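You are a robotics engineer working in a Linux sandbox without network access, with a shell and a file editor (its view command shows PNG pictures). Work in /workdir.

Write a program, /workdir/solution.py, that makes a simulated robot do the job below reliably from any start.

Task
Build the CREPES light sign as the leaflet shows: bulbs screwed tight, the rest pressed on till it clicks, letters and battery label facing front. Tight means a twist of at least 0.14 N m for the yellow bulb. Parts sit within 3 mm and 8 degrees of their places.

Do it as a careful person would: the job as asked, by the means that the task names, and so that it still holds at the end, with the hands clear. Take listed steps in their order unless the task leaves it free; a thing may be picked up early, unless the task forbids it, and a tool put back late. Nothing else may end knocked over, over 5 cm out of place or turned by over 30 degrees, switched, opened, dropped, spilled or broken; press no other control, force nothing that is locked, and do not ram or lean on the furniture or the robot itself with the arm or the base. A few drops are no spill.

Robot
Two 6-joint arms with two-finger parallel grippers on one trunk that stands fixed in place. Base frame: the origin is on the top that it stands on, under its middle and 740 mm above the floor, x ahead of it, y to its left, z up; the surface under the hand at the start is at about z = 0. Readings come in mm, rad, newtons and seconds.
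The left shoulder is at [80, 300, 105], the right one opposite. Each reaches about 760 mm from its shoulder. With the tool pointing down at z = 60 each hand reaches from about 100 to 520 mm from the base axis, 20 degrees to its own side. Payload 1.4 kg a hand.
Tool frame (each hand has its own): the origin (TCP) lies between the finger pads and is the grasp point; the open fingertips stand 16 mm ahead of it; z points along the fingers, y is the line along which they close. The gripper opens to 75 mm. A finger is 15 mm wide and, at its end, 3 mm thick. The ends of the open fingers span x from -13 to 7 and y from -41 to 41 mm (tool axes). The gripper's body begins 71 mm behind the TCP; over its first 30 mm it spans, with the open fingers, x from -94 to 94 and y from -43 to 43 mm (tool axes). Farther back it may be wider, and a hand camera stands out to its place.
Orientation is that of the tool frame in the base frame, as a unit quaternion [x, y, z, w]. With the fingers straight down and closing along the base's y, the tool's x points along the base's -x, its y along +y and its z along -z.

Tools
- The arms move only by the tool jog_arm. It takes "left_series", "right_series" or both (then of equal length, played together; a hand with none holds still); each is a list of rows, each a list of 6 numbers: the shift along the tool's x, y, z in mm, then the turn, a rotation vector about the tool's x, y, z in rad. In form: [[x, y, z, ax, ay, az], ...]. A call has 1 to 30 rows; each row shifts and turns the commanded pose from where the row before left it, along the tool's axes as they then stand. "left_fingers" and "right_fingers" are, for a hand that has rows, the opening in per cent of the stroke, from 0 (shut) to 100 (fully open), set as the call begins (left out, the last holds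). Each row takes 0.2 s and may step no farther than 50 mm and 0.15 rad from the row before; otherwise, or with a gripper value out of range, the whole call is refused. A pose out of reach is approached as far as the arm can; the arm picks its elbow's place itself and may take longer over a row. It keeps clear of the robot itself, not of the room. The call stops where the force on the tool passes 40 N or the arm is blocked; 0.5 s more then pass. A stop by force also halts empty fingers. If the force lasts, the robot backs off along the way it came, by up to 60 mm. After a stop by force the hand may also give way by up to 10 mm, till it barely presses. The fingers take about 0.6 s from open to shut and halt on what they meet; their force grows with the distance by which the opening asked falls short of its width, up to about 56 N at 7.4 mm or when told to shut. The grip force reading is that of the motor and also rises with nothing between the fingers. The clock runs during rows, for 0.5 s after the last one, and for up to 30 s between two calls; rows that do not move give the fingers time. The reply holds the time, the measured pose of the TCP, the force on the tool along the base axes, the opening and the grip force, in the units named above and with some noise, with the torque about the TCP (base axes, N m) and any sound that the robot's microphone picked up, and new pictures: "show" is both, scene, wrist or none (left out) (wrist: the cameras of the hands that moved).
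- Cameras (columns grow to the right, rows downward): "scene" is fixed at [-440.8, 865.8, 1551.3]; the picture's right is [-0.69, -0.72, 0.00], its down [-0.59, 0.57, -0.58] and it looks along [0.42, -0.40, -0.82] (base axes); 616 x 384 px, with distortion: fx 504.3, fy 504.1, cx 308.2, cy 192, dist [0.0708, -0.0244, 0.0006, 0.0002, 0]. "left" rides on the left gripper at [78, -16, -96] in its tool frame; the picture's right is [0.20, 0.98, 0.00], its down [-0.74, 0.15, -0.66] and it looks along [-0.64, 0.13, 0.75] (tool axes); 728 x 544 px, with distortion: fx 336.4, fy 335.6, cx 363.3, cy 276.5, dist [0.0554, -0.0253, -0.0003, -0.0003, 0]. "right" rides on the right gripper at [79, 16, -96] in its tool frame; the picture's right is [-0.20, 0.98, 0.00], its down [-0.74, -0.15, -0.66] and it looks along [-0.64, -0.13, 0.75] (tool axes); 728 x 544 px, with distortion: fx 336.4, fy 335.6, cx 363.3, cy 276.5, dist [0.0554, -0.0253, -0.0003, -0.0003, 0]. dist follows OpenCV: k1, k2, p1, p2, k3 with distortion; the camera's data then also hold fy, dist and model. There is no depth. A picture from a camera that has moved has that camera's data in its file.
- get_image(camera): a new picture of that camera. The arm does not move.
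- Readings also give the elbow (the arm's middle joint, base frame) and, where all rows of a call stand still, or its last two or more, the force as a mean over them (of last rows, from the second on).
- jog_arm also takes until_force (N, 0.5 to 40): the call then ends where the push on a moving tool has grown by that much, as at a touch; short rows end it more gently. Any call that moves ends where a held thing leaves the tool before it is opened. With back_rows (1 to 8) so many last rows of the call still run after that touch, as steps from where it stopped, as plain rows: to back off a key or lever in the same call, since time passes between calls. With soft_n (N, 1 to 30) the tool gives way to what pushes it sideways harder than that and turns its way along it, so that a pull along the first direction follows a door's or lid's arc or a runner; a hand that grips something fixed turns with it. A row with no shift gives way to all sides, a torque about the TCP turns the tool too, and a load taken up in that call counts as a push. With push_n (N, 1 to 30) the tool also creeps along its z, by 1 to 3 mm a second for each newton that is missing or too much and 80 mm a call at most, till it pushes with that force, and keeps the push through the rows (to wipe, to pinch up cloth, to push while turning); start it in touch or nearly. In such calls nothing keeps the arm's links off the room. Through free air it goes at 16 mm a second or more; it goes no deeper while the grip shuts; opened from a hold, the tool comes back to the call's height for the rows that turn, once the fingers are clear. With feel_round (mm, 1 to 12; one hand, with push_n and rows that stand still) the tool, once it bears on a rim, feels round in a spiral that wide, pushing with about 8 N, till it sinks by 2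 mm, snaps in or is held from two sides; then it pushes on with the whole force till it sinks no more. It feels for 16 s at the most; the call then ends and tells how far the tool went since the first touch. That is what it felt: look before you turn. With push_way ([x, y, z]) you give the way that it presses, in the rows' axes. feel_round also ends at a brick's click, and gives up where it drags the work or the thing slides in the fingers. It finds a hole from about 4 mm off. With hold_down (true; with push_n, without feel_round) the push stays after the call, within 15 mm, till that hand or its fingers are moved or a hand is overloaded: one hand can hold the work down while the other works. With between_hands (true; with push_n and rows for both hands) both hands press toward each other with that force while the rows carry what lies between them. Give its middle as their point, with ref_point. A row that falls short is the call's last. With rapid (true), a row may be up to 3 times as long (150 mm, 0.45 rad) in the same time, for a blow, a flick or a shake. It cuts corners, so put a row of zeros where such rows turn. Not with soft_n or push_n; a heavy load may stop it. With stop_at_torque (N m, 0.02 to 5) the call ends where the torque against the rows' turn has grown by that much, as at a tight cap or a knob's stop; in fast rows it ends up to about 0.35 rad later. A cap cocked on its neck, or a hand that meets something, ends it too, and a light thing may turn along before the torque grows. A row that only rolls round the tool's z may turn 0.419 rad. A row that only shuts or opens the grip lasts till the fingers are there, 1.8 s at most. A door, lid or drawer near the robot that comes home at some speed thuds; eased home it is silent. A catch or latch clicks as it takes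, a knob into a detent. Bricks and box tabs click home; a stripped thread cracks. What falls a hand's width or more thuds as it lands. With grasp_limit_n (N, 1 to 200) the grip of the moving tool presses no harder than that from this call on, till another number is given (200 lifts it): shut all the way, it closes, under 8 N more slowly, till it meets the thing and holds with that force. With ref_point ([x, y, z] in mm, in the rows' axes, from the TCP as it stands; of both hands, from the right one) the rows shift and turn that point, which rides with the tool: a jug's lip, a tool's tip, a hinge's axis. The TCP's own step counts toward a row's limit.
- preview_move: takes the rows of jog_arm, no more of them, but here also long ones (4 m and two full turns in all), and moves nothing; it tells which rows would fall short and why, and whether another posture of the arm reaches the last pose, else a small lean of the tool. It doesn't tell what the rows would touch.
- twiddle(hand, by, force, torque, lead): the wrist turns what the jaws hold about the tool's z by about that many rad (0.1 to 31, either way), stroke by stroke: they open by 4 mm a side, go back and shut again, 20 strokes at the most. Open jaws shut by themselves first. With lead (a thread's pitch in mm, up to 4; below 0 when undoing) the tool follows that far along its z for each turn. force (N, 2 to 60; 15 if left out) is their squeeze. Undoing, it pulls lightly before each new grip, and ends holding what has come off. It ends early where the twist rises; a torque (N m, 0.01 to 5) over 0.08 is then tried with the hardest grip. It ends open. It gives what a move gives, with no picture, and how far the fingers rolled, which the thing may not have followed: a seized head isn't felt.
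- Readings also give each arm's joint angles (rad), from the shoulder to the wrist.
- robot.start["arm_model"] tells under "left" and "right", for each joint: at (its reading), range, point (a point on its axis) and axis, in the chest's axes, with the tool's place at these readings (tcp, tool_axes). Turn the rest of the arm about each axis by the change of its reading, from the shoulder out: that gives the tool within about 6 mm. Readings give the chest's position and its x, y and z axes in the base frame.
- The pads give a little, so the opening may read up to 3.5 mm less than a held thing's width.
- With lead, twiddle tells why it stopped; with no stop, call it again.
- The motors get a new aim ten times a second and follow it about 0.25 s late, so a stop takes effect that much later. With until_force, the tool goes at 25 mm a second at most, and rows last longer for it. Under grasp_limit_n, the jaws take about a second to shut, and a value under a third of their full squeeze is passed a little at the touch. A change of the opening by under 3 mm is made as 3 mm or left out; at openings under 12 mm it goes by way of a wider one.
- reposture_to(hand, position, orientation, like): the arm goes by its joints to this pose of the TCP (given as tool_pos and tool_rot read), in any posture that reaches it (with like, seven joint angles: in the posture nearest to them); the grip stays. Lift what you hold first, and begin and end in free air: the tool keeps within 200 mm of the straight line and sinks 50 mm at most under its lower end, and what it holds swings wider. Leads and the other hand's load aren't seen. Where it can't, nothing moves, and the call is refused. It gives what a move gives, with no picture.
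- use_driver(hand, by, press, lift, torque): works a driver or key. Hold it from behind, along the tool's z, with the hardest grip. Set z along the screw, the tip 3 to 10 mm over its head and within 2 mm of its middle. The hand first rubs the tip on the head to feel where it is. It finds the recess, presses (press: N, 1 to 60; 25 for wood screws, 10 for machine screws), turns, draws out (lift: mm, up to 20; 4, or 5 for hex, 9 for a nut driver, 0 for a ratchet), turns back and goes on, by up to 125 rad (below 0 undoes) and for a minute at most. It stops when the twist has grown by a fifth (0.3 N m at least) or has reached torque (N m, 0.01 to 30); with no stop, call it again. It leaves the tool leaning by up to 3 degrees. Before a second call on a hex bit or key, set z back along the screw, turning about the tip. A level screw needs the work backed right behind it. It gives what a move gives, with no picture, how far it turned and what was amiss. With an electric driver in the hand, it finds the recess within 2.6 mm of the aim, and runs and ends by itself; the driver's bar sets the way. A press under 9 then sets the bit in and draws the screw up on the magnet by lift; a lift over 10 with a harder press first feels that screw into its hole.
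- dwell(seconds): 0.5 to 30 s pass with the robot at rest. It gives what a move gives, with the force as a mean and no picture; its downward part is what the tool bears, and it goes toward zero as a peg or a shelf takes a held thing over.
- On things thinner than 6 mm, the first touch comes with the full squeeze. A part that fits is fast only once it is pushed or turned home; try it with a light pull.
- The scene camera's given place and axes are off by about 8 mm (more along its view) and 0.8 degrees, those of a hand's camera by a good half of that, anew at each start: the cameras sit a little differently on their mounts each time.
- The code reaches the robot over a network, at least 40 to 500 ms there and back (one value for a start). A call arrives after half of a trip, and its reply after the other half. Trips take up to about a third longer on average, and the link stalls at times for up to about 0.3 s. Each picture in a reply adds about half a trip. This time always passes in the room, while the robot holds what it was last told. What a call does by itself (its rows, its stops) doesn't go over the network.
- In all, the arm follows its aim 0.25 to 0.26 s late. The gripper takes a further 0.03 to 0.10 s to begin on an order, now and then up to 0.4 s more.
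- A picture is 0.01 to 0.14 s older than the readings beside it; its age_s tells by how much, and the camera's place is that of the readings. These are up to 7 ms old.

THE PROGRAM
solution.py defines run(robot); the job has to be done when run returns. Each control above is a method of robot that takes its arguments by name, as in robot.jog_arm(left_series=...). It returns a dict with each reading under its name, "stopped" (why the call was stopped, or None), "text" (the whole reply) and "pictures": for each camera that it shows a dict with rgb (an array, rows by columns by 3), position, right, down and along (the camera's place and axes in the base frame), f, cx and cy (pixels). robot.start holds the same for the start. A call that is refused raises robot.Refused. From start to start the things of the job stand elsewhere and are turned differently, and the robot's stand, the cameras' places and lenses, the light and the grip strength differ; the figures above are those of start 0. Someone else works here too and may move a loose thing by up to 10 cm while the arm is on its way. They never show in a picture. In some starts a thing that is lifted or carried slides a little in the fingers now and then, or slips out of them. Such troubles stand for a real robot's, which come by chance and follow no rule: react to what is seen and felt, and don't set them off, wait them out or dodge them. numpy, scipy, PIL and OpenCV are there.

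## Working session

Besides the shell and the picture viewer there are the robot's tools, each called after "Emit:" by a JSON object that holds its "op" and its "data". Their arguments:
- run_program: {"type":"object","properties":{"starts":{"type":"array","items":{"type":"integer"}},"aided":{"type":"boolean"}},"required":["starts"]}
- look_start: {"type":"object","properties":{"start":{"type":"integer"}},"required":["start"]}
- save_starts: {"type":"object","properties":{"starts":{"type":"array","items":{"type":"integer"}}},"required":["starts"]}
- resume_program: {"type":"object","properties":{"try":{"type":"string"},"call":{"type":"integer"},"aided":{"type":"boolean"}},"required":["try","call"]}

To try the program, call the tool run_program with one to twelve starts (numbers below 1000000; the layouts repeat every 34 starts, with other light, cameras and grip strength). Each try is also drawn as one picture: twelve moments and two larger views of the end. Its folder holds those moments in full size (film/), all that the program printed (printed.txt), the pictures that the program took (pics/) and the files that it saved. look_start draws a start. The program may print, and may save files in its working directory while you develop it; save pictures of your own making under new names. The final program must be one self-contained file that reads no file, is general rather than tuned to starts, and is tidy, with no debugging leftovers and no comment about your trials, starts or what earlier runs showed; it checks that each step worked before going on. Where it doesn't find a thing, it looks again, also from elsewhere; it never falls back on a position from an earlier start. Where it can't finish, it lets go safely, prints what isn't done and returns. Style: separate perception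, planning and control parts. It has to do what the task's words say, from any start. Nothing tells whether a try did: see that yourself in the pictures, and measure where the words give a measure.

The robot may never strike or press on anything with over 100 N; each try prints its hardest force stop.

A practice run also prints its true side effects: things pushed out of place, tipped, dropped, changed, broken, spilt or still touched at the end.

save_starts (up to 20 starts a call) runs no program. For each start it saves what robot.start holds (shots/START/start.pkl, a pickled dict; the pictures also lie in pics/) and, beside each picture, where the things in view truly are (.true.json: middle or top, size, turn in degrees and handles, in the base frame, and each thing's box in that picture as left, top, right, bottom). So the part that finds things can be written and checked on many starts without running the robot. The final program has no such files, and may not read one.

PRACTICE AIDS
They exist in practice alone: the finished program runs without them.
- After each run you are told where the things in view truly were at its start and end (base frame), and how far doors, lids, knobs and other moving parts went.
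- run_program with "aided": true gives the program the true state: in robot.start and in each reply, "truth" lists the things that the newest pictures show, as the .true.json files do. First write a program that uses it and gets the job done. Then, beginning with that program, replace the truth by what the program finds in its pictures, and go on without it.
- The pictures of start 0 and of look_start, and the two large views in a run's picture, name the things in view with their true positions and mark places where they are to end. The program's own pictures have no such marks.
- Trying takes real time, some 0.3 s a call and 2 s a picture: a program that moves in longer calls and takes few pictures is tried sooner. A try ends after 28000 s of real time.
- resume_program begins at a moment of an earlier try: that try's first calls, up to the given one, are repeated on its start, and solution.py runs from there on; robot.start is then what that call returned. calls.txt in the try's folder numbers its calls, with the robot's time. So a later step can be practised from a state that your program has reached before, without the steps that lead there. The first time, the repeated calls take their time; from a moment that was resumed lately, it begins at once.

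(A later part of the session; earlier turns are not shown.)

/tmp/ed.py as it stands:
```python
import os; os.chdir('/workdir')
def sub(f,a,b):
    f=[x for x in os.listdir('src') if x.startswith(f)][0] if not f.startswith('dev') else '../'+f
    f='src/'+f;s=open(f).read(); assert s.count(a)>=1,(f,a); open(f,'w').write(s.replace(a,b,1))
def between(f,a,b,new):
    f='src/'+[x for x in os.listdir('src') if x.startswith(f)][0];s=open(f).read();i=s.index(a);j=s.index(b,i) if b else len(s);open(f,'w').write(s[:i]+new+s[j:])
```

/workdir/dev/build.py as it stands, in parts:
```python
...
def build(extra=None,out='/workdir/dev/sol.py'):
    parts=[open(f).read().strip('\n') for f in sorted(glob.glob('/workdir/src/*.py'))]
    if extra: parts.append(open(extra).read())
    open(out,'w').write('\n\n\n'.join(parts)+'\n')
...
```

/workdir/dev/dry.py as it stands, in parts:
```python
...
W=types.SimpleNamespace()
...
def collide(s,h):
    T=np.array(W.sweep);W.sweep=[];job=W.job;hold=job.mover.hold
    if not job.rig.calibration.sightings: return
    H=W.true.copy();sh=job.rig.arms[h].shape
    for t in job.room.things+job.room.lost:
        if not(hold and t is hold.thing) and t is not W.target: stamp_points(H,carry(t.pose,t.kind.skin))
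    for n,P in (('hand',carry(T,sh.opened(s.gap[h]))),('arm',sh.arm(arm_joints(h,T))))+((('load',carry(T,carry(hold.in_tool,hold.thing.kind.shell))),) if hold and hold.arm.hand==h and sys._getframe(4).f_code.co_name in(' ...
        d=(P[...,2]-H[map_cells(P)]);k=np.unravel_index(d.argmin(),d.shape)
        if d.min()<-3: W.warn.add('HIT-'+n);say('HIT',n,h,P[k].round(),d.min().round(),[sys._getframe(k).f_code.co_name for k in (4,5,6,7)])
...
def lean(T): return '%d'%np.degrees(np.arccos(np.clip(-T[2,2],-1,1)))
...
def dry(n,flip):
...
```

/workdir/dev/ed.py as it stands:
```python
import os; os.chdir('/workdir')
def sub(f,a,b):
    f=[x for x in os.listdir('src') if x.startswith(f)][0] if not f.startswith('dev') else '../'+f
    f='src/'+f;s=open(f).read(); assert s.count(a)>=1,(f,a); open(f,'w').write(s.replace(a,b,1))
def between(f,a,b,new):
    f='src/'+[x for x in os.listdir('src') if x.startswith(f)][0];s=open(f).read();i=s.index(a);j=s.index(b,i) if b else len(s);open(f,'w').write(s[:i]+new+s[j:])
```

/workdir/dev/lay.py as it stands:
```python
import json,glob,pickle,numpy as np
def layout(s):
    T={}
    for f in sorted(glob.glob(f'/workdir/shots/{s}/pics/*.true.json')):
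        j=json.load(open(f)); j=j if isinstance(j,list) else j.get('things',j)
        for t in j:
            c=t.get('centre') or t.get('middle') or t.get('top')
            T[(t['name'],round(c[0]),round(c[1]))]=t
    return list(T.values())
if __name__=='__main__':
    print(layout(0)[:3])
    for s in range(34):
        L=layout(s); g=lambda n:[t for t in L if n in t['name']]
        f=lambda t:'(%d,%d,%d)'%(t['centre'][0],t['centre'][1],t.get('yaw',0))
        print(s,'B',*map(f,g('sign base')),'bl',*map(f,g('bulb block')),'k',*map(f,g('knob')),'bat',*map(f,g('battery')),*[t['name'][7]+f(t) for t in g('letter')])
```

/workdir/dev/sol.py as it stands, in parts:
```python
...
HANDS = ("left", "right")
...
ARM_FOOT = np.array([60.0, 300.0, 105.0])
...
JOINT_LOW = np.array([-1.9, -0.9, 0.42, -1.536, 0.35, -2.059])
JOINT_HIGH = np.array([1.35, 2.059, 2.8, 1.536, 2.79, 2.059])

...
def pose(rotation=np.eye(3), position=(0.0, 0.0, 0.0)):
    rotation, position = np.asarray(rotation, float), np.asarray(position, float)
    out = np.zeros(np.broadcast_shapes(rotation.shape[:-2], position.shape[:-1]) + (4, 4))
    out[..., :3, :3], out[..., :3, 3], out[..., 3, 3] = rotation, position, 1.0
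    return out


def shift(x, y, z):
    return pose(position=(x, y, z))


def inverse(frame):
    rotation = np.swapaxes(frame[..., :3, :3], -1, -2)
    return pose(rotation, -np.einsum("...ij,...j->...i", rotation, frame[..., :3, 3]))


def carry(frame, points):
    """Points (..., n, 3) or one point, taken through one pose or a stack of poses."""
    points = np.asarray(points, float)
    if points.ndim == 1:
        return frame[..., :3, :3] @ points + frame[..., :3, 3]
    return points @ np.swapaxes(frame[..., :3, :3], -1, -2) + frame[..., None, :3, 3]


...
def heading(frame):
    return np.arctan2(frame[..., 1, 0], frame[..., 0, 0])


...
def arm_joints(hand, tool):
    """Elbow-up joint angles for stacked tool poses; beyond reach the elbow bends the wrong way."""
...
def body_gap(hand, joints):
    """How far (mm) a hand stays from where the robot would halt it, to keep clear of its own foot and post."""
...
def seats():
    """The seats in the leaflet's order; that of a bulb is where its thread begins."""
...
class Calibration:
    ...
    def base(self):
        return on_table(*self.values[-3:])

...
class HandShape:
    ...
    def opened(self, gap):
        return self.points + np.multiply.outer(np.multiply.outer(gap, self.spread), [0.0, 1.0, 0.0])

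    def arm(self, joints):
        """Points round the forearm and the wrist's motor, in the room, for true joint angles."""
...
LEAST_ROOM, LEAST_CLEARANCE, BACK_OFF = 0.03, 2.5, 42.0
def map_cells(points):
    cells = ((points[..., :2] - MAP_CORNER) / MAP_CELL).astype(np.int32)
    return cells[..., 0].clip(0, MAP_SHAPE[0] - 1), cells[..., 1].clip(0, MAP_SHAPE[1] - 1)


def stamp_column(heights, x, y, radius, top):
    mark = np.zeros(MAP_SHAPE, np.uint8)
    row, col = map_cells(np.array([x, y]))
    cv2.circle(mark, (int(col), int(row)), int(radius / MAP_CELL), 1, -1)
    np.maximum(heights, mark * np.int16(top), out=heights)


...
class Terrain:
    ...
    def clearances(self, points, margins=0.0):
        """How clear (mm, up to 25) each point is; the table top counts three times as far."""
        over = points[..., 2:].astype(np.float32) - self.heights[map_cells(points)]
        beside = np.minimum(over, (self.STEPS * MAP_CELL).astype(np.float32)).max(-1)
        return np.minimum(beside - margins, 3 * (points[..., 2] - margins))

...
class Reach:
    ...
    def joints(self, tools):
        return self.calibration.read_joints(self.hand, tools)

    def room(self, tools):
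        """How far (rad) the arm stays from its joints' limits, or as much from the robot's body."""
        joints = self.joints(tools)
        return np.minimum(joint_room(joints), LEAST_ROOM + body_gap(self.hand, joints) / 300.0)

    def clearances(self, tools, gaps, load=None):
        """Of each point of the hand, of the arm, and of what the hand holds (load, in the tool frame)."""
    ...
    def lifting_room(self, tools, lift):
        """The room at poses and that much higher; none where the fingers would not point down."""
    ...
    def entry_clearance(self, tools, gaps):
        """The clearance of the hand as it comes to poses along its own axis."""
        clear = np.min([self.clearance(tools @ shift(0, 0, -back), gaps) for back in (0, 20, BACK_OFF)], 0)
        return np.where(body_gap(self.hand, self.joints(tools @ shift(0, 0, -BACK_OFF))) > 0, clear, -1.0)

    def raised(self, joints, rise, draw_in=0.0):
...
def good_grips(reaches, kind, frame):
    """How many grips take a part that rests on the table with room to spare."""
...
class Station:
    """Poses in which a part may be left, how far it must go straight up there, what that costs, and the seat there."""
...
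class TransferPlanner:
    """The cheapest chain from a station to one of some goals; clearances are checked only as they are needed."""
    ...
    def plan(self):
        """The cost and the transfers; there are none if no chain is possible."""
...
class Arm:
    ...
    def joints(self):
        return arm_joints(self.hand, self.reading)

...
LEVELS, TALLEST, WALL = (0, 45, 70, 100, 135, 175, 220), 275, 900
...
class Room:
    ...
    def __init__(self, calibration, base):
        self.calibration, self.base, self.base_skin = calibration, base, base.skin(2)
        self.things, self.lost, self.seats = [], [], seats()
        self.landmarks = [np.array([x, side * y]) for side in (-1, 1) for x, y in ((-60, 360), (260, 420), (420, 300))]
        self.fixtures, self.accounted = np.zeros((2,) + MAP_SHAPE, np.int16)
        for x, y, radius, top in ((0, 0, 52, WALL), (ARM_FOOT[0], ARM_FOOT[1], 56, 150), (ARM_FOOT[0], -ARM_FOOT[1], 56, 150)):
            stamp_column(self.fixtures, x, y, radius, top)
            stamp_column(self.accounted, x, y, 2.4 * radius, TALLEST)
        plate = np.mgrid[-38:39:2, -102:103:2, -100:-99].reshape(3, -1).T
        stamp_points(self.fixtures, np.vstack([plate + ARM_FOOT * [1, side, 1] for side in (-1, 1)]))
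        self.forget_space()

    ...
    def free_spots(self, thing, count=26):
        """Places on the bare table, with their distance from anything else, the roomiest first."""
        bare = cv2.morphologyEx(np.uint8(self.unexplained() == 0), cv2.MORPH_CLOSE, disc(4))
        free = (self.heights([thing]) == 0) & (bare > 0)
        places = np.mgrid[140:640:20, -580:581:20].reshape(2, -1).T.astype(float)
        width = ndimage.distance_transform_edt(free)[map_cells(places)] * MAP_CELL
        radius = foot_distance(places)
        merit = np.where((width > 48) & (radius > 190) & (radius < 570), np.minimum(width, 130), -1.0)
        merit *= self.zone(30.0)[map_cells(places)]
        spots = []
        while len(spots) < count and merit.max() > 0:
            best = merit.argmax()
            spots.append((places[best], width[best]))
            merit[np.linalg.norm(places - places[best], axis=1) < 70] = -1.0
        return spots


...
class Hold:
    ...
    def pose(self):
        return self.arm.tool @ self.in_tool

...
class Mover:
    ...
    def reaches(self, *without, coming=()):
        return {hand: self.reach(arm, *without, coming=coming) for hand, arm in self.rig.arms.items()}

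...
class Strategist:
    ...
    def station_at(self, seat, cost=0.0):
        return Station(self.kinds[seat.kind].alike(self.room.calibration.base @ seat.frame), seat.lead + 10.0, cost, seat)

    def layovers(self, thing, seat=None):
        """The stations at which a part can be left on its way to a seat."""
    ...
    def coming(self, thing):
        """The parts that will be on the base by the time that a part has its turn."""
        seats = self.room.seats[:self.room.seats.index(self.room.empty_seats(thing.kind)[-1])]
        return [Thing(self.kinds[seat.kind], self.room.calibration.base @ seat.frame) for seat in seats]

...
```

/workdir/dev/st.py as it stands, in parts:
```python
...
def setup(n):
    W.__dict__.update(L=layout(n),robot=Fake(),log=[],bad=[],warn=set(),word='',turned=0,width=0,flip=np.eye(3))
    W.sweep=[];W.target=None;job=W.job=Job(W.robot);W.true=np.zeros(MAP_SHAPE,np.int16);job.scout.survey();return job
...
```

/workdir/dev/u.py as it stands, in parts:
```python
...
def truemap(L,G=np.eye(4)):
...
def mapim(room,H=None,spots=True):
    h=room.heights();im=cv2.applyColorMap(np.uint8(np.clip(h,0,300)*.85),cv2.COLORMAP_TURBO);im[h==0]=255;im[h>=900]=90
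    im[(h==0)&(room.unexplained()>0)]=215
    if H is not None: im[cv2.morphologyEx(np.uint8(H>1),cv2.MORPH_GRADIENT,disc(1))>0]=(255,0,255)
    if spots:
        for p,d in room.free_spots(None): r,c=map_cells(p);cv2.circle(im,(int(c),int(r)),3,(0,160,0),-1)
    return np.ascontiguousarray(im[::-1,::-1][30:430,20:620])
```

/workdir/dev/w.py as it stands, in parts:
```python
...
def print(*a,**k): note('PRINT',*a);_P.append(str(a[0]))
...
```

```bash
cd /workdir; python3 - <<'E'
import sys;sys.path.insert(0,'dev')
from ed import *
sub('60','''        return np.where(body_gap(self.hand, self.joints(tools @ shift(0, 0, -BACK_OFF))) > 0, clear, -1.0)
''','''        behind = self.joints(tools @ shift(0, 0, -BACK_OFF))
        within = ((behind > JOINT_LOW) & (behind < JOINT_HIGH))[..., [0, 4, 5]].all(-1)
        return np.where(within & (body_gap(self.hand, behind) > 0), clear, -1.0)
''')
s=open('dev/dry.py').read()
s=s.replace("    if not job.rig.calibration.sightings: return\n","    if not job.rig.calibration.sightings or sys._getframe(4).f_code.co_name=='bear': return\n")
s=s.replace("P=(","P=(").replace("        d=(P[...,2]-H[map_cells(P)]);","        P=P[6:] if n=='load' and len(P)>6 and hold.thing.kind.name=='bulb' else P;d=(P[...,2]-H[map_cells(P)]);")
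open('dev/dry.py','w').write(s)
E
cd dev; (python3 dry.py 2 8 > /tmp/d1.txt 2>&1 &  python3 dry.py 9 26 > /tmp/d2.txt 2>&1; wait); cat /tmp/d1.txt /tmp/d2.txt
```

```text
Traceback (most recent call last):
  File "/workdir/dev/dry.py", line 2, in <module>
    from u import *
  File "/workdir/dev/u.py", line 5, in <module>
    np.set_printoptions(precision=2,suppress=True,linewidth=170)
    ^^
NameError: name 'np' is not defined
9 FAIL ['battery'] 1102s 377c 112p cpu83 ~R22/100 bu:r32 bu:r24 bu:r15 bu:r7 kn:rl0 ba:~b0/40~b0/40~b0/40~b0/40~b0/40~b0/40~b0/40~b0/40~b0/40~b0/40~b0/40~b0/40~b0/40~b0/39~b0/40~b0/40 C:lll21 R:rl13 E:ll13 P:lll6 E:ll6 S:ll7 HIT-load 0
26 OK 1039s 357c 94p cpu65 ~S0/100 bu:r15 bu:r7 bu:r0 bu:r0 kn:r7 ba:rll15 C:lrl15 R:~R28/100lll7 E:lll7 P:ll14 E:ll14 S:ll21 HIT-load 0
```

```bash
cd /workdir; cat dev/build.py; python3 - <<'E'
s=open('/workdir/dev/build.py').read()
print('os.replace' in s)
E
cd dev; cat > a.py <<'E'
from st import *
job=setup(9);room=job.room
t=[t for t in room.things if t.kind.name=='battery'][0];print(t.middle,np.degrees(heading(t.pose)))
room.things=[o for o in room.things if o.kind.name not in('bulb','knob')]+job.strategist.coming(t)
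R=job.mover.reaches(t);print(good_grips(R,t.kind,t.pose))
seat=room.seats[5];print((job.rig.calibration.base@seat.frame)[:3,3])
P=TransferPlanner(t.kind,R,Station(t.pose[None],12),job.strategist.layovers(t),[job.strategist.station_at(seat)]);print(P.plan()[0])
print(np.isfinite(P.costs[0]).sum(1),np.isfinite(P.costs[-1]).sum(1))
T=P.poses[-1]@t.kind.tools
for h in HANDS:
  for g,x in zip(t.kind.grips,T):
    r=R[h].lifting_room(x[None],32.)[0]
    if g.firm and r>-.1: print(h,lean(g.tool),g.width,r.round(2),np.degrees(R[h].joints(x)).round(),R[h].entry_clearance(x[None],np.array([g.width+9])))
cv2.imwrite('/workdir/pics/a.png',cv2.resize(mapim(room,truemap(W.L)),None,fx=1.5,fy=1.5))
E
python3 a.py
```

```text
import glob,sys
def build(extra=None,out='/workdir/dev/sol.py'):
    parts=[open(f).read().strip('\n') for f in sorted(glob.glob('/workdir/src/*.py'))]
    if extra: parts.append(open(extra).read())
    open(out,'w').write('\n\n\n'.join(parts)+'\n')
if __name__=='__main__':
    build()
    if len(sys.argv)>1: build(None if sys.argv[1]=='final' else sys.argv[1],'/workdir/solution.py')
False
[ 229.   -104.     14.73] 63.0
51
[126.  139.   30.5]
inf
[15 41] [0 0]
left 24 40.0 -0.05 [ 76.  10. 110.  84.  96. -13.] [-2.12]
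left 15 40.0 0.03 [ 75.   2. 114.  79.  94. -14.] [-2.12]
left 7 40.0 0.06 [ 74.  -5. 118.  74.  92. -16.] [-2.12]
left 0 40.0 0.09 [ 72. -12. 122.  70.  90. -18.] [-2.12]
left 7 40.0 0.13 [ 70. -20. 127.  65.  87. -20.] [-2.12]
left 15 40.0 0.11 [ 67. -27. 131.  61.  84. -22.] [-2.12]
left 24 40.0 0.08 [ 64. -35. 136.  57.  80. -24.] [-5.12]
left 32 40.0 0.05 [ 59. -42. 141.  53.  74. -27.] [-24.44]
left 31 40.00000000000001 -0.1 [ 28. -55. 153.  66.  62. 122.] [-1.]
left 40 40.0 0.02 [ 53. -50. 145.  50.  67. -30.] [-1.]
left 39 28.000000000000004 -0.06 [ 38.  12. 117.  84.  67.  31.] [-4.34]
left 31 28.000000000000004 -0.01 [ 40.   6. 119.  81.  70.  36.] [0.51]
left 24 28.0 -0.08 [  60.  -15.  124.   84.   69. -122.] [-1.]
left 24 28.000000000000004 0.04 [ 43.  -1. 120.  78.  74.  40.] [-47.87]
left 15 28.0 0.02 [  67.  -19.  126.   80.   75. -114.] [-93.11]
left 15 28.000000000000004 0.09 [ 46.  -6. 122.  75.  79.  45.] [-75.75]
left 7 28.0 0.05 [  74.  -23.  129.   76.   82. -106.] [-119.85]
left 7 28.000000000000004 0.13 [ 51. -12. 124.  73.  84.  50.] [-85.07]
left 0 28.0 -0.08 [ 82. -25. 131.  74.  90. -98.] [-1.]
left 0 28.0 0.13 [ 56. -17. 126.  71.  90.  56.] [-96.32]
left 7 28.000000000000004 0.12 [ 62. -21. 128.  70.  97.  62.] [-109.28]
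left 15 28.000000000000004 0.11 [ 69. -24. 129.  69. 105.  68.] [-123.71]
left 24 28.000000000000004 0.01 [ 77. -26. 131.  69. 113.  75.] [-1.]
right 40 40.00000000000001 -0.04 [ 80.  13. 104.  24.  83.  -8.] [-1.]
right 32 40.00000000000001 -0.05 [80. 19. 93. 37. 85. -8.] [-1.]
right 24 40.0 -0.06 [81. 26. 80. 50. 86. -8.] [-1.]
right 15 40.0 -0.07 [81. 34. 66. 64. 88. -8.] [-1.]
right 7 40.0 -0.08 [82. 45. 48. 79. 89. -8.] [-1.]
right 7 28.000000000000004 -0.08 [79. 42. 53. 83. 98. 79.] [-1.]
right 15 28.000000000000004 -0.08 [ 82.  40.  56.  82. 106.  82.] [-1.]
```

```bash
cd /workdir; python3 - <<'E'
import sys;sys.path.insert(0,'dev')
from ed import *
sub('10','JOINT_HIGH = np.array([1.35, 2.059','JOINT_HIGH = np.array([1.6, 2.059')
sub('78','(0, 0, 52, WALL)','(0, 0, 52, 260)')
sub('dev/build.py',"open(out,'w').write('\\n\\n\\n'.join(parts)+'\\n')","import os;t=out+str(os.getpid());open(t,'w').write('\\n\\n\\n'.join(parts)+'\\n');os.replace(t,out)")
E
cd dev; cat >> a.py <<'E'
g=[g for g in t.kind.grips if g.firm and lean(g.tool)=='0' and g.width>35]
for x in g:
  T=P.poses[-1]@x.tool;r=R['left']
  if r.room(T)>0:
    for b in (0,20,42):
        T1=T@shift(0,0,-b);c=r.clearances(T1,49.);k=c.argmin();pts=np.vstack([carry(T1,r.shape.opened(49.)),r.shape.arm(arm_joints('left',T1))]);print(b,c[k],k,len(r.shape.points),pts[k],carry(inverse(T1),pts[k]))
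E
python3 a.py | tail -4
```

```text
right 40 28.000000000000004 -0.02 [ 91.  40.  61.  81. 130.  91.] [-1.]
0 -2.1181359729724623 184 205 [ 78.5 149.  160.5] [ 10.  -47.5 -66. ]
20 -2.1181359729724623 184 205 [ 78.5 149.  180.5] [ 10.  -47.5 -66. ]
42 -2.1181359729724623 184 205 [ 78.5 149.  202.5] [ 10.  -47.5 -66. ]
```

View /workdir/pics/a.png

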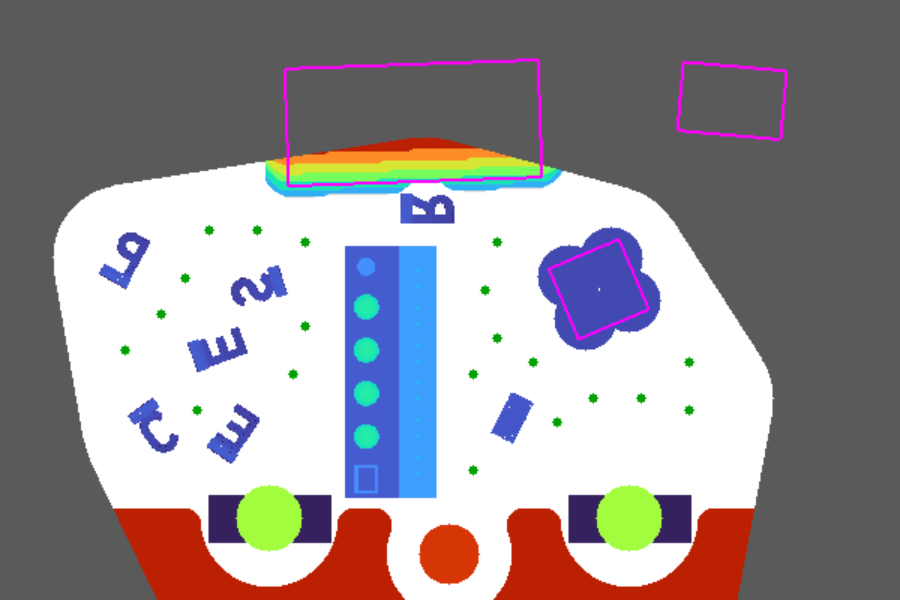

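```bash
cd /workdir; python3 - <<'E'
import sys;sys.path.insert(0,'dev')
from ed import *
sub('78','''            stamp_column(self.accounted, x, y, 2.4 * radius, TALLEST)
''','''        for y in np.linspace(-1.1, 1.1, 21) * ARM_FOOT[1]:
            stamp_column(self.accounted, 0, y, 150, TALLEST)
''')
sub('78','np.mgrid[140:640:20','np.mgrid[160:640:20')
E
cd dev; python3 build.py; (nice python3 dry.py 9 2 8 0 1 3 4 5 6 7 10 11 12 13 14 15 16 > /tmp/d1.txt 2>&1 &  nice python3 dry.py 17 18 19 20 21 23 24 25 27 28 29 30 31 32 33 > /tmp/d2.txt 2>&1 &) ; sleep 240; cat /tmp/d1.txt /tmp/d2.txt
```

```text
9 OK 1075s 368c 92p cpu57 ~R22/100 bu:r32 bu:r24 bu:r15 bu:r7 kn:rl0 ba:rrrl0 C:lrl21 R:rl21 E:ll13 P:lll6 E:ll6 S:ll7 HIT-load 0
2 FAIL ['bulb 1'] 1050s 351c 94p cpu150 ~P17/100~P17/99 bu:l32l32l40l40l32l32l48l48l40l40l48l48l32l32l48l48 bu:r48 bu:r48 bu:r40 kn:l7 ba:ll15~P57/100 C:lrl7 R:lrl7 E:lrl7 P:rll14 E:???~E68/80~E63/200lrl14 S:lrl21 HIT-load HIT-hand HIT-arm 18 P: no free way for the right arm bulb 1: no free way for the right arm
17 OK 1094s 368c 94p cpu51 ~k28/59 bu:r7 bu:r0 bu:r0 bu:r0 kn:r15 ba:rrllr0 C:lr21 R:llr13 E:lr6 P:lr6 E:~E34/80lr6 S:lr6 HIT-load 0
18 OK 1010s 347c 84p cpu63  bu:r15 bu:r7 bu:r0 bu:r7 kn:r15 ba:rr0 C:lrr21 R:ll35 E:ll28 P:ll21 E:llr0 S:lr7 HIT-load 0
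19 OK 1092s 373c 97p cpu82  bu:r7 bu:r0 bu:r0 bu:r0 kn:~k17/80rl7 ba:lllr0 C:lll7 R:lll7 E:ll7 P:ll14 E:lrr13 S:ll21 HIT-load 0
```

```bash
cd /workdir; cat src/75*.py
```

```text
# ----------------------------------------------------------------------------------------------
# Perception with the hands' cameras
# ----------------------------------------------------------------------------------------------

BODY_ROW = 435
COLOUR_HEIGHTS = {RED: 20.0, YELLOW: 50.0, PALE: 24.0}


@dataclass(eq=False)
class Thing:
    """A part of the kit: where it was last seen, how credibly, and the grips and views already tried on it."""
    kind: Kind
    pose: np.ndarray
    credit: float = 1.0
    seat: Seat = None
    seated: bool = False
    oriented: bool = False
    dropped: bool = False
    shunned: list = field(default_factory=list)
    views: list = field(default_factory=list)

    @property
    def middle(self):
        return carry(self.pose, self.kind.model.middle)

    @property
    def upright(self):
        return abs(self.pose[2, 2]) > 0.9


def nearest_rest(kind, frame):
    """The rest that is most like a pose, and that pose made to lie so, at its own height."""
    ups = np.array([rest[2, :3] for rest in kind.rests])
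    up = frame[2, :3]
    if kind.round:
        ups = ups @ turn(2, np.arctan2(up[1], up[0]) - np.arctan2(ups[-1, 1], ups[-1, 0])).T
    index = np.argmax(ups @ up)
    rotation = swing(frame[:3, :3] @ ups[index], UP) @ frame[:3, :3]
    return kind.rests[index], pose(rotation, carry(frame, kind.model.middle) - rotation @ kind.model.middle)


class Eyes:
    """Takes pictures with the true camera poses, and finds and measures things in them."""

    def __init__(self, rig, kinds):
        self.rig, self.calibration, self.kinds = rig, rig.calibration, kinds
        self.base, self.globe = base_model(), globe_model()
        self.base_skin = self.base.skin(4)
        self.fingers = {side: fingers_model([side], 0.0) for side in (-1, 1)}

    def find_mount(self, arm):
        """Finds the camera's true place on the gripper from the outline of the open fingers."""
        picture = Picture(self.rig.shot(arm.hand))
        picture.hidden[BODY_ROW:] = 1
        guess, model = inverse(picture.given) @ arm.reading, fingers_model((-1, 1), arm.gap)
        spread = spread_of(4.0, 0.3, inverse(guess)[:3, 3])
        starts = [shift(x, y, 0) @ guess for x, y in ((0, 0), (5, 0), (-5, 0), (0, 5), (0, -5))]
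        fit = max((fit_model(model, picture, guess, spread, [16, 10, 6, 3, 1.5], start=start) for start in starts),
                  key=lambda fit: fit.support)
        if arm.mount is None or fit.support > arm.mount_support:
            arm.mount, arm.mount_support = inverse(fit.seen_from), fit.support

    def picture(self, arm):
        """A picture in which the robot's own parts are marked."""
        picture = Picture(self.rig.shot(arm.hand))
        picture.arm, picture.joints, picture.gap = arm, arm.joints, arm.gap
        self.placed(picture)
        picture.hidden[BODY_ROW:] = 1
        for link in self.rig.links(arm):
            picture.cover(carry(inverse(picture.camera), link), 2)
        picture.body = picture.hidden.copy()
        for side in (-1, 1):
            rings = finger_rings(FINGER + [FINGER_ROOT], side) + [0, side * arm.gap / 2, 0]
            for k in range(len(rings) - 1):
                picture.cover(carry(inverse(arm.mount), rings[k:k + 2].reshape(-1, 3)), 4)
        return picture

    def placed(self, picture):
        picture.tool = self.calibration.true_tool(picture.arm.hand, picture.joints)
        picture.camera = picture.tool @ picture.arm.mount
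        return picture

    def measure(self, picture, model, guess, spread, reaches, others=()):
        """Fits a model that stands in the room; others are (model, pose) that may hide it."""
        into = inverse(picture.camera)
        lever = adjoint(inverse(guess) @ picture.tool)
        spread = spread + lever @ self.calibration.doubt(picture.arm.hand, picture.joints) @ lever.T
        return fit_model(model, picture, into @ guess, spread, reaches, [(other, into @ at) for other, at in others])

    def measure_resting(self, picture, kind, guess, slack, reaches, others=()):
        """Fits a part that may have slid and turned on what it rests on; returns the fit and its pose."""
        spin = 0.1 if kind.round and guess[2, 2] > 0.9 else slack
        spread = spread_of([slack, slack, 1], [0.7, 0.7, spin], kind.model.middle, guess[:3, :3].T)
        fit = self.measure(picture, kind.model, guess, spread, reaches, others)
        return fit, nearest_rest(kind, picture.camera @ fit.seen_from)[1]

    def measure_held(self, picture, model, guess, spread, reaches, start=None):
        """Fits a model between the fingers; guess and start are in the tool frame."""
        into = inverse(picture.arm.mount)
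        fingers = [(self.fingers[side], into @ shift(0, side * picture.gap / 2, 0)) for side in (-1, 1)]
        hidden, picture.hidden = picture.hidden, picture.body
        fit = fit_model(model, picture, into @ guess, spread, reaches, fingers, None if start is None else into @ start)
        picture.hidden = hidden
        return fit

    def find_nearby(self, picture, kind, guess, others=()):
        """Fits a resting part that may be a finger's width from the guess; returns the fit and its pose."""
        near = [(model, at) for model, at in others if norm((at - guess)[:3, 3]) < 150 + norm(model.high)]
        tries = [self.measure_resting(picture, kind, guess, 6.0, [20, 14, 9, 6, 3, 2], near)]
        if tries[0][0].support < 0.7:
            tries += [self.measure_resting(picture, kind, shift(x, y, 0) @ guess, 5.0, [14, 9, 6, 3, 2], near)
                      for x, y in ((10, 0), (-10, 0), (0, 10), (0, -10))]
        return max(tries, key=lambda found: found[0].support * min(found[0].count, 40))

    def find_on_seat(self, picture, kind, seat, place):
        """How high over a seat, which has that pose, a part stands on it; None if none does."""
        model, heights = (self.globe, (0.0, -THREAD_LENGTH)) if kind.name == "bulb" else (kind.model, (2.0, seat.lead))
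        fit = max((self.measure(picture, model, place @ shift(0, 0, height), spread_of([0.5, 0.5, 5], 0.5),
                                [14, 9, 6, 3, 2, 1.5]) for height in heights), key=lambda fit: fit.support * fit.count)
        offset = carry(inverse(place) @ picture.camera @ fit.seen_from, model.middle) - model.middle
        standing = norm(offset[:2]) < 6.0 and min(heights) - 6.0 < offset[2] < max(heights) + 6.0
        return offset[2] if standing and fit.support > 0.45 and fit.count > 20 else None

    def find_held(self, picture, kind, gripped):
        """A held part's pose in the tool frame, and whether it has slid since it was gripped."""
        axes, point = gripped[:3, :3].T, inverse(gripped)[:3, 3]
        tight = spread_of([1.5, 0.7, 1.5], 0.5 if kind.name == "bulb" else [1.0, 1.5, 1.0], point, axes)
        firm = self.measure_held(picture, kind.model, gripped, tight, [9, 6, 3, 2, 1.5])
        wide = spread_of([6.0, 0.7, 6.0], [1.5, 2.0 if kind.name == "bulb" else 12.0, 1.5], point, axes)
        steps = [(0, 0, 0), (0, 0, 0.2), (0, 0, -0.2), (6, 0, 0), (-6, 0, 0), (0, 6, 0)] if firm.support < 0.7 else []
        fits = [self.measure_held(picture, kind.model, gripped, wide, [16, 10, 6, 3, 2, 1.5],
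                                  pose(turn(1, pitch), (x, 0, z)) @ gripped) for x, z, pitch in steps]
        loose = max(fits, key=lambda fit: fit.support * fit.count, default=firm)
        slid = loose.support > firm.support + 0.2 and loose.count > firm.count
        return picture.arm.mount @ (loose if slid else firm).seen_from, slid

    def confirms(self, picture, thing):
        """Whether a picture shows a known part where it is thought to be."""
        return self.measure_resting(picture, thing.kind, thing.pose, 2.0, [4, 2])[0].support > 0.55

    def empty_above(self, picture, things):
        """For each pixel, the height down to which it is known to look through empty space."""
        into, floor = inverse(picture.camera), np.full(picture.hidden.shape, 255, np.uint8)
        blue = cv2.dilate(cv2.morphologyEx(np.uint8(picture.looks[BLUE] > 128), cv2.MORPH_CLOSE, disc(22)), disc(6))
        shapes = [(carry(self.calibration.base, self.base_skin[::7]), HIGH_STEP, blue)]
        shapes += [(points, points[:, 2].max() - 3, 1) for points in (carry(thing.pose, thing.kind.shell) for thing in things)]
        rim = np.c_[arc(0, 0, 36, 36, 0, 330, 12), np.full(12, 0.7 * BLOCK_TOP - BLOCK_FLOOR)]
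        block = [thing.pose[:3, 3] + rim for thing in things if thing.kind.name == "bulb" and thing.upright]
        if block and np.ptp(block, (0, 1)).max() < 200:
            shapes.append((np.vstack(block), BLOCK_TOP, 1))
        for points, top, fitting in sorted(shapes, key=lambda shape: -shape[1]):
            outline = np.zeros_like(floor)
            picture.cover(carry(into, points), 5, outline)
            floor[(outline & fitting) > 0] = min(top, 255)
        floor[cv2.morphologyEx(np.uint8(picture.looks[TABLE] > 128), cv2.MORPH_OPEN, disc(2)) > 0] = 0
        return cv2.morphologyEx(floor, cv2.MORPH_OPEN, disc(3))

    def learn(self, picture, fit, expected=None):
        self.calibration.learn(picture.arm.hand, picture.joints, picture.arm.mount, fit, expected)
        self.placed(picture)

    def search_base(self, picture):
        """Looks for the sign's base, near its known place if it has one; returns the fit or None."""
        if self.calibration.sightings:
            known = self.calibration.base
            centre, half, turns = known[:3, 3] + 45.0 * UP, 350.0, [heading(known) + np.radians(np.arange(-12, 13, 3))]
        else:
            blue = patches((picture.looks[BLUE] > 128) & (picture.hidden == 0))
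            flats = [flat for flat in (laid_flat(picture, patch, 45.0) for patch in blue) if foot_distance(flat[0]) < 700]
            centre, area = max(flats, key=lambda flat: flat[1], default=(None, 0.0))
            if area < 35000:
                return None
            half, turns = 400.0, np.radians(np.arange(0, 360, 4)).reshape(2, -1)
        overhead = Overhead(picture, BLUE, picture.hidden, centre, half, 5.0)
        matches = [overhead.best(self.base, self.base_skin, np.eye(4), yaws) for yaws in turns]
        fits = [fit_model(self.base, picture, inverse(picture.camera) @ match.pose, spread_of(15, 3), [20, 14, 9, 6, 3, 2])
                for match in matches if match.shown > 0.4 and match.agreement > 0.4]
        fits = [fit for fit in fits if fit.support > 0.55 and fit.count > 150 and self._ends_agree(picture, fit)]
        return max(fits, key=lambda fit: fit.support, default=None)

    def _ends_agree(self, picture, fit):
        """Whether the blue ends where the fitted base does; its sockets alone would also fit one place along."""
        eye, votes = inverse(fit.seen_from)[:3, 3], []
        for end, (xs, zs, blue) in product((-1, 1), (((185, 200), [HIGH_STEP], True), ((235, 255), [0, HIGH_STEP], False))):
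            points = np.array(list(product(np.multiply(end, xs), (22, 35, 55, 68), zs)), float)
            pixels = picture.project(carry(fit.seen_from, points))
            on_base = self.base.first_hit(np.tile(eye, (len(points), 1)), unit(points - eye)) != NOTHING
            shown = picture.shows(pixels) & (on_base == blue)
            votes.append(None if shown.sum() < 3 else (picture.look_of(BLUE, pixels)[shown].mean() > 0.5) == blue)
        expected = self.calibration.sightings and apart(self.calibration.base, picture.camera @ fit.seen_from)[0] < 25
        return False not in votes and (all(votes[:2]) or all(votes[2:]) or bool(expected))

    def search_parts(self, picture, known, rests):
        """Parts, other than the known ones, in a picture from afar; rests lists (kind, rest, how likely)."""
        taken, found = np.zeros_like(picture.hidden), []

        def take(thing):
            picture.cover(carry(inverse(picture.camera) @ thing.pose, thing.kind.shell), 3, taken)

        for thing in known:
            take(thing)
        for colour in {kind.colour for kind, _, _ in rests}:
            for pixels in patches((picture.looks[colour] > 128) & (picture.hidden == 0) & (taken == 0)):
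                while len(pixels) > 40:
                    centre, area = laid_flat(picture, pixels, COLOUR_HEIGHTS[colour])
                    steep = unit(picture.camera[:3, 3] - centre)[2] > 0.45
                    if not (steep and area < (7000 if colour == PALE else 14000) and foot_distance(centre) < 860):
                        break
                    overhead = Overhead(picture, colour, taken, centre, 95 + area / 200, 2.5)
                    thing = self._identify(picture, overhead, [rest for rest in rests if rest[0].colour == colour
                                                               and area > rest[0].least_area])
                    if thing is None:
                        break
                    found.append(thing)
                    take(thing)
                    pixels = pixels[taken[pixels[:, 1], pixels[:, 0]] == 0]
        return found

    def _identify(self, picture, overhead, rests):
        """The part that explains a patch best, or None."""
        options = [(overhead.best(kind.model, kind.skin, rest, kind.yaws(rest)), kind, odds) for kind, rest, odds in rests]
        options.sort(key=lambda option: -option[0].gain * option[2])
        best, best_score = None, 0.0
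        for match, kind, odds in options[:3]:
            if match.shown < 0.6 or match.agreement < 0.35 or match.gain < 0.85 * options[0][0].gain * options[0][2]:
                continue
            fit, frame = self.measure_resting(picture, kind, match.pose, 4.0, [6, 4, 3, 2])
            score = match.gain * odds * np.sqrt(fit.support)
            if fit.support > 0.45 and score > best_score and self._stands_alone(picture, kind, frame):
                sight = overhead.eye - frame[:3, 3]
                clarity = match.shown ** 6 * unit(sight)[2] ** 2 * 300.0 / max(np.linalg.norm(sight), 300.0)
                best, best_score = Thing(kind, frame, fit.support * odds * clarity), score
        return best

    @staticmethod
    def _stands_alone(picture, kind, frame):
        """Whether a pale part has the table round it, unlike a pale patch on something else."""
        if kind.colour != PALE:
            return True
        points, near, far = carry(inverse(picture.camera) @ frame, kind.shell), *np.zeros((2,) + picture.hidden.shape, np.uint8)
        picture.cover(points, 5, near)
        picture.cover(points, 14, far)
        ring = (far > near) & (picture.hidden == 0)
        return ring.any() and np.mean((picture.looks[STEEL] > 128)[ring] & (picture.looks[PALE] < 128)[ring]
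                                      & (picture.looks[BLACK] < 128)[ring]) > 0.7

    def likeliest_letter(self, picture, kind, frame):
        """Which letter a close picture shows at a pose, given what it was taken for."""
        middle = carry(frame, kind.model.middle)
        overhead = Overhead(picture, RED, picture.hidden, middle, 110.0, 2.5)
        rest = shift(*-middle[:2], 0) @ frame
        gains = {other.name: overhead.best(other.model, other.skin, rest, [0.0]).gain + 120.0 * (other is kind)
                 for other in self.kinds.values() if other.colour == RED}
        return self.kinds[max(gains, key=gains.get)]

    def read_label(self, picture, frame):
        """The battery's pose with its label in front and the label's band on top; None if no band shows."""
        band = np.mgrid[-13:14:3, -14:-13, 42:70:2].reshape(3, -1).T
        best, most = None, 0.12
        for rotation in (np.eye(3), turn(0, np.pi), turn(1, np.pi), turn(2, np.pi)):
            middle = self.kinds["battery"].model.middle
            option = frame @ shift(*middle) @ pose(rotation) @ shift(*-middle)
            pixels = picture.pixels_of(carry(option, band))
            facing = unit(picture.camera[:3, 3] - carry(option, band.mean(0))) @ -option[:3, 1]
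            share = np.mean(picture.look_of(GREEN, pixels) * picture.shows(pixels))
            if facing > 0.2 and share > most:
                best, most = option, share
        return best
```

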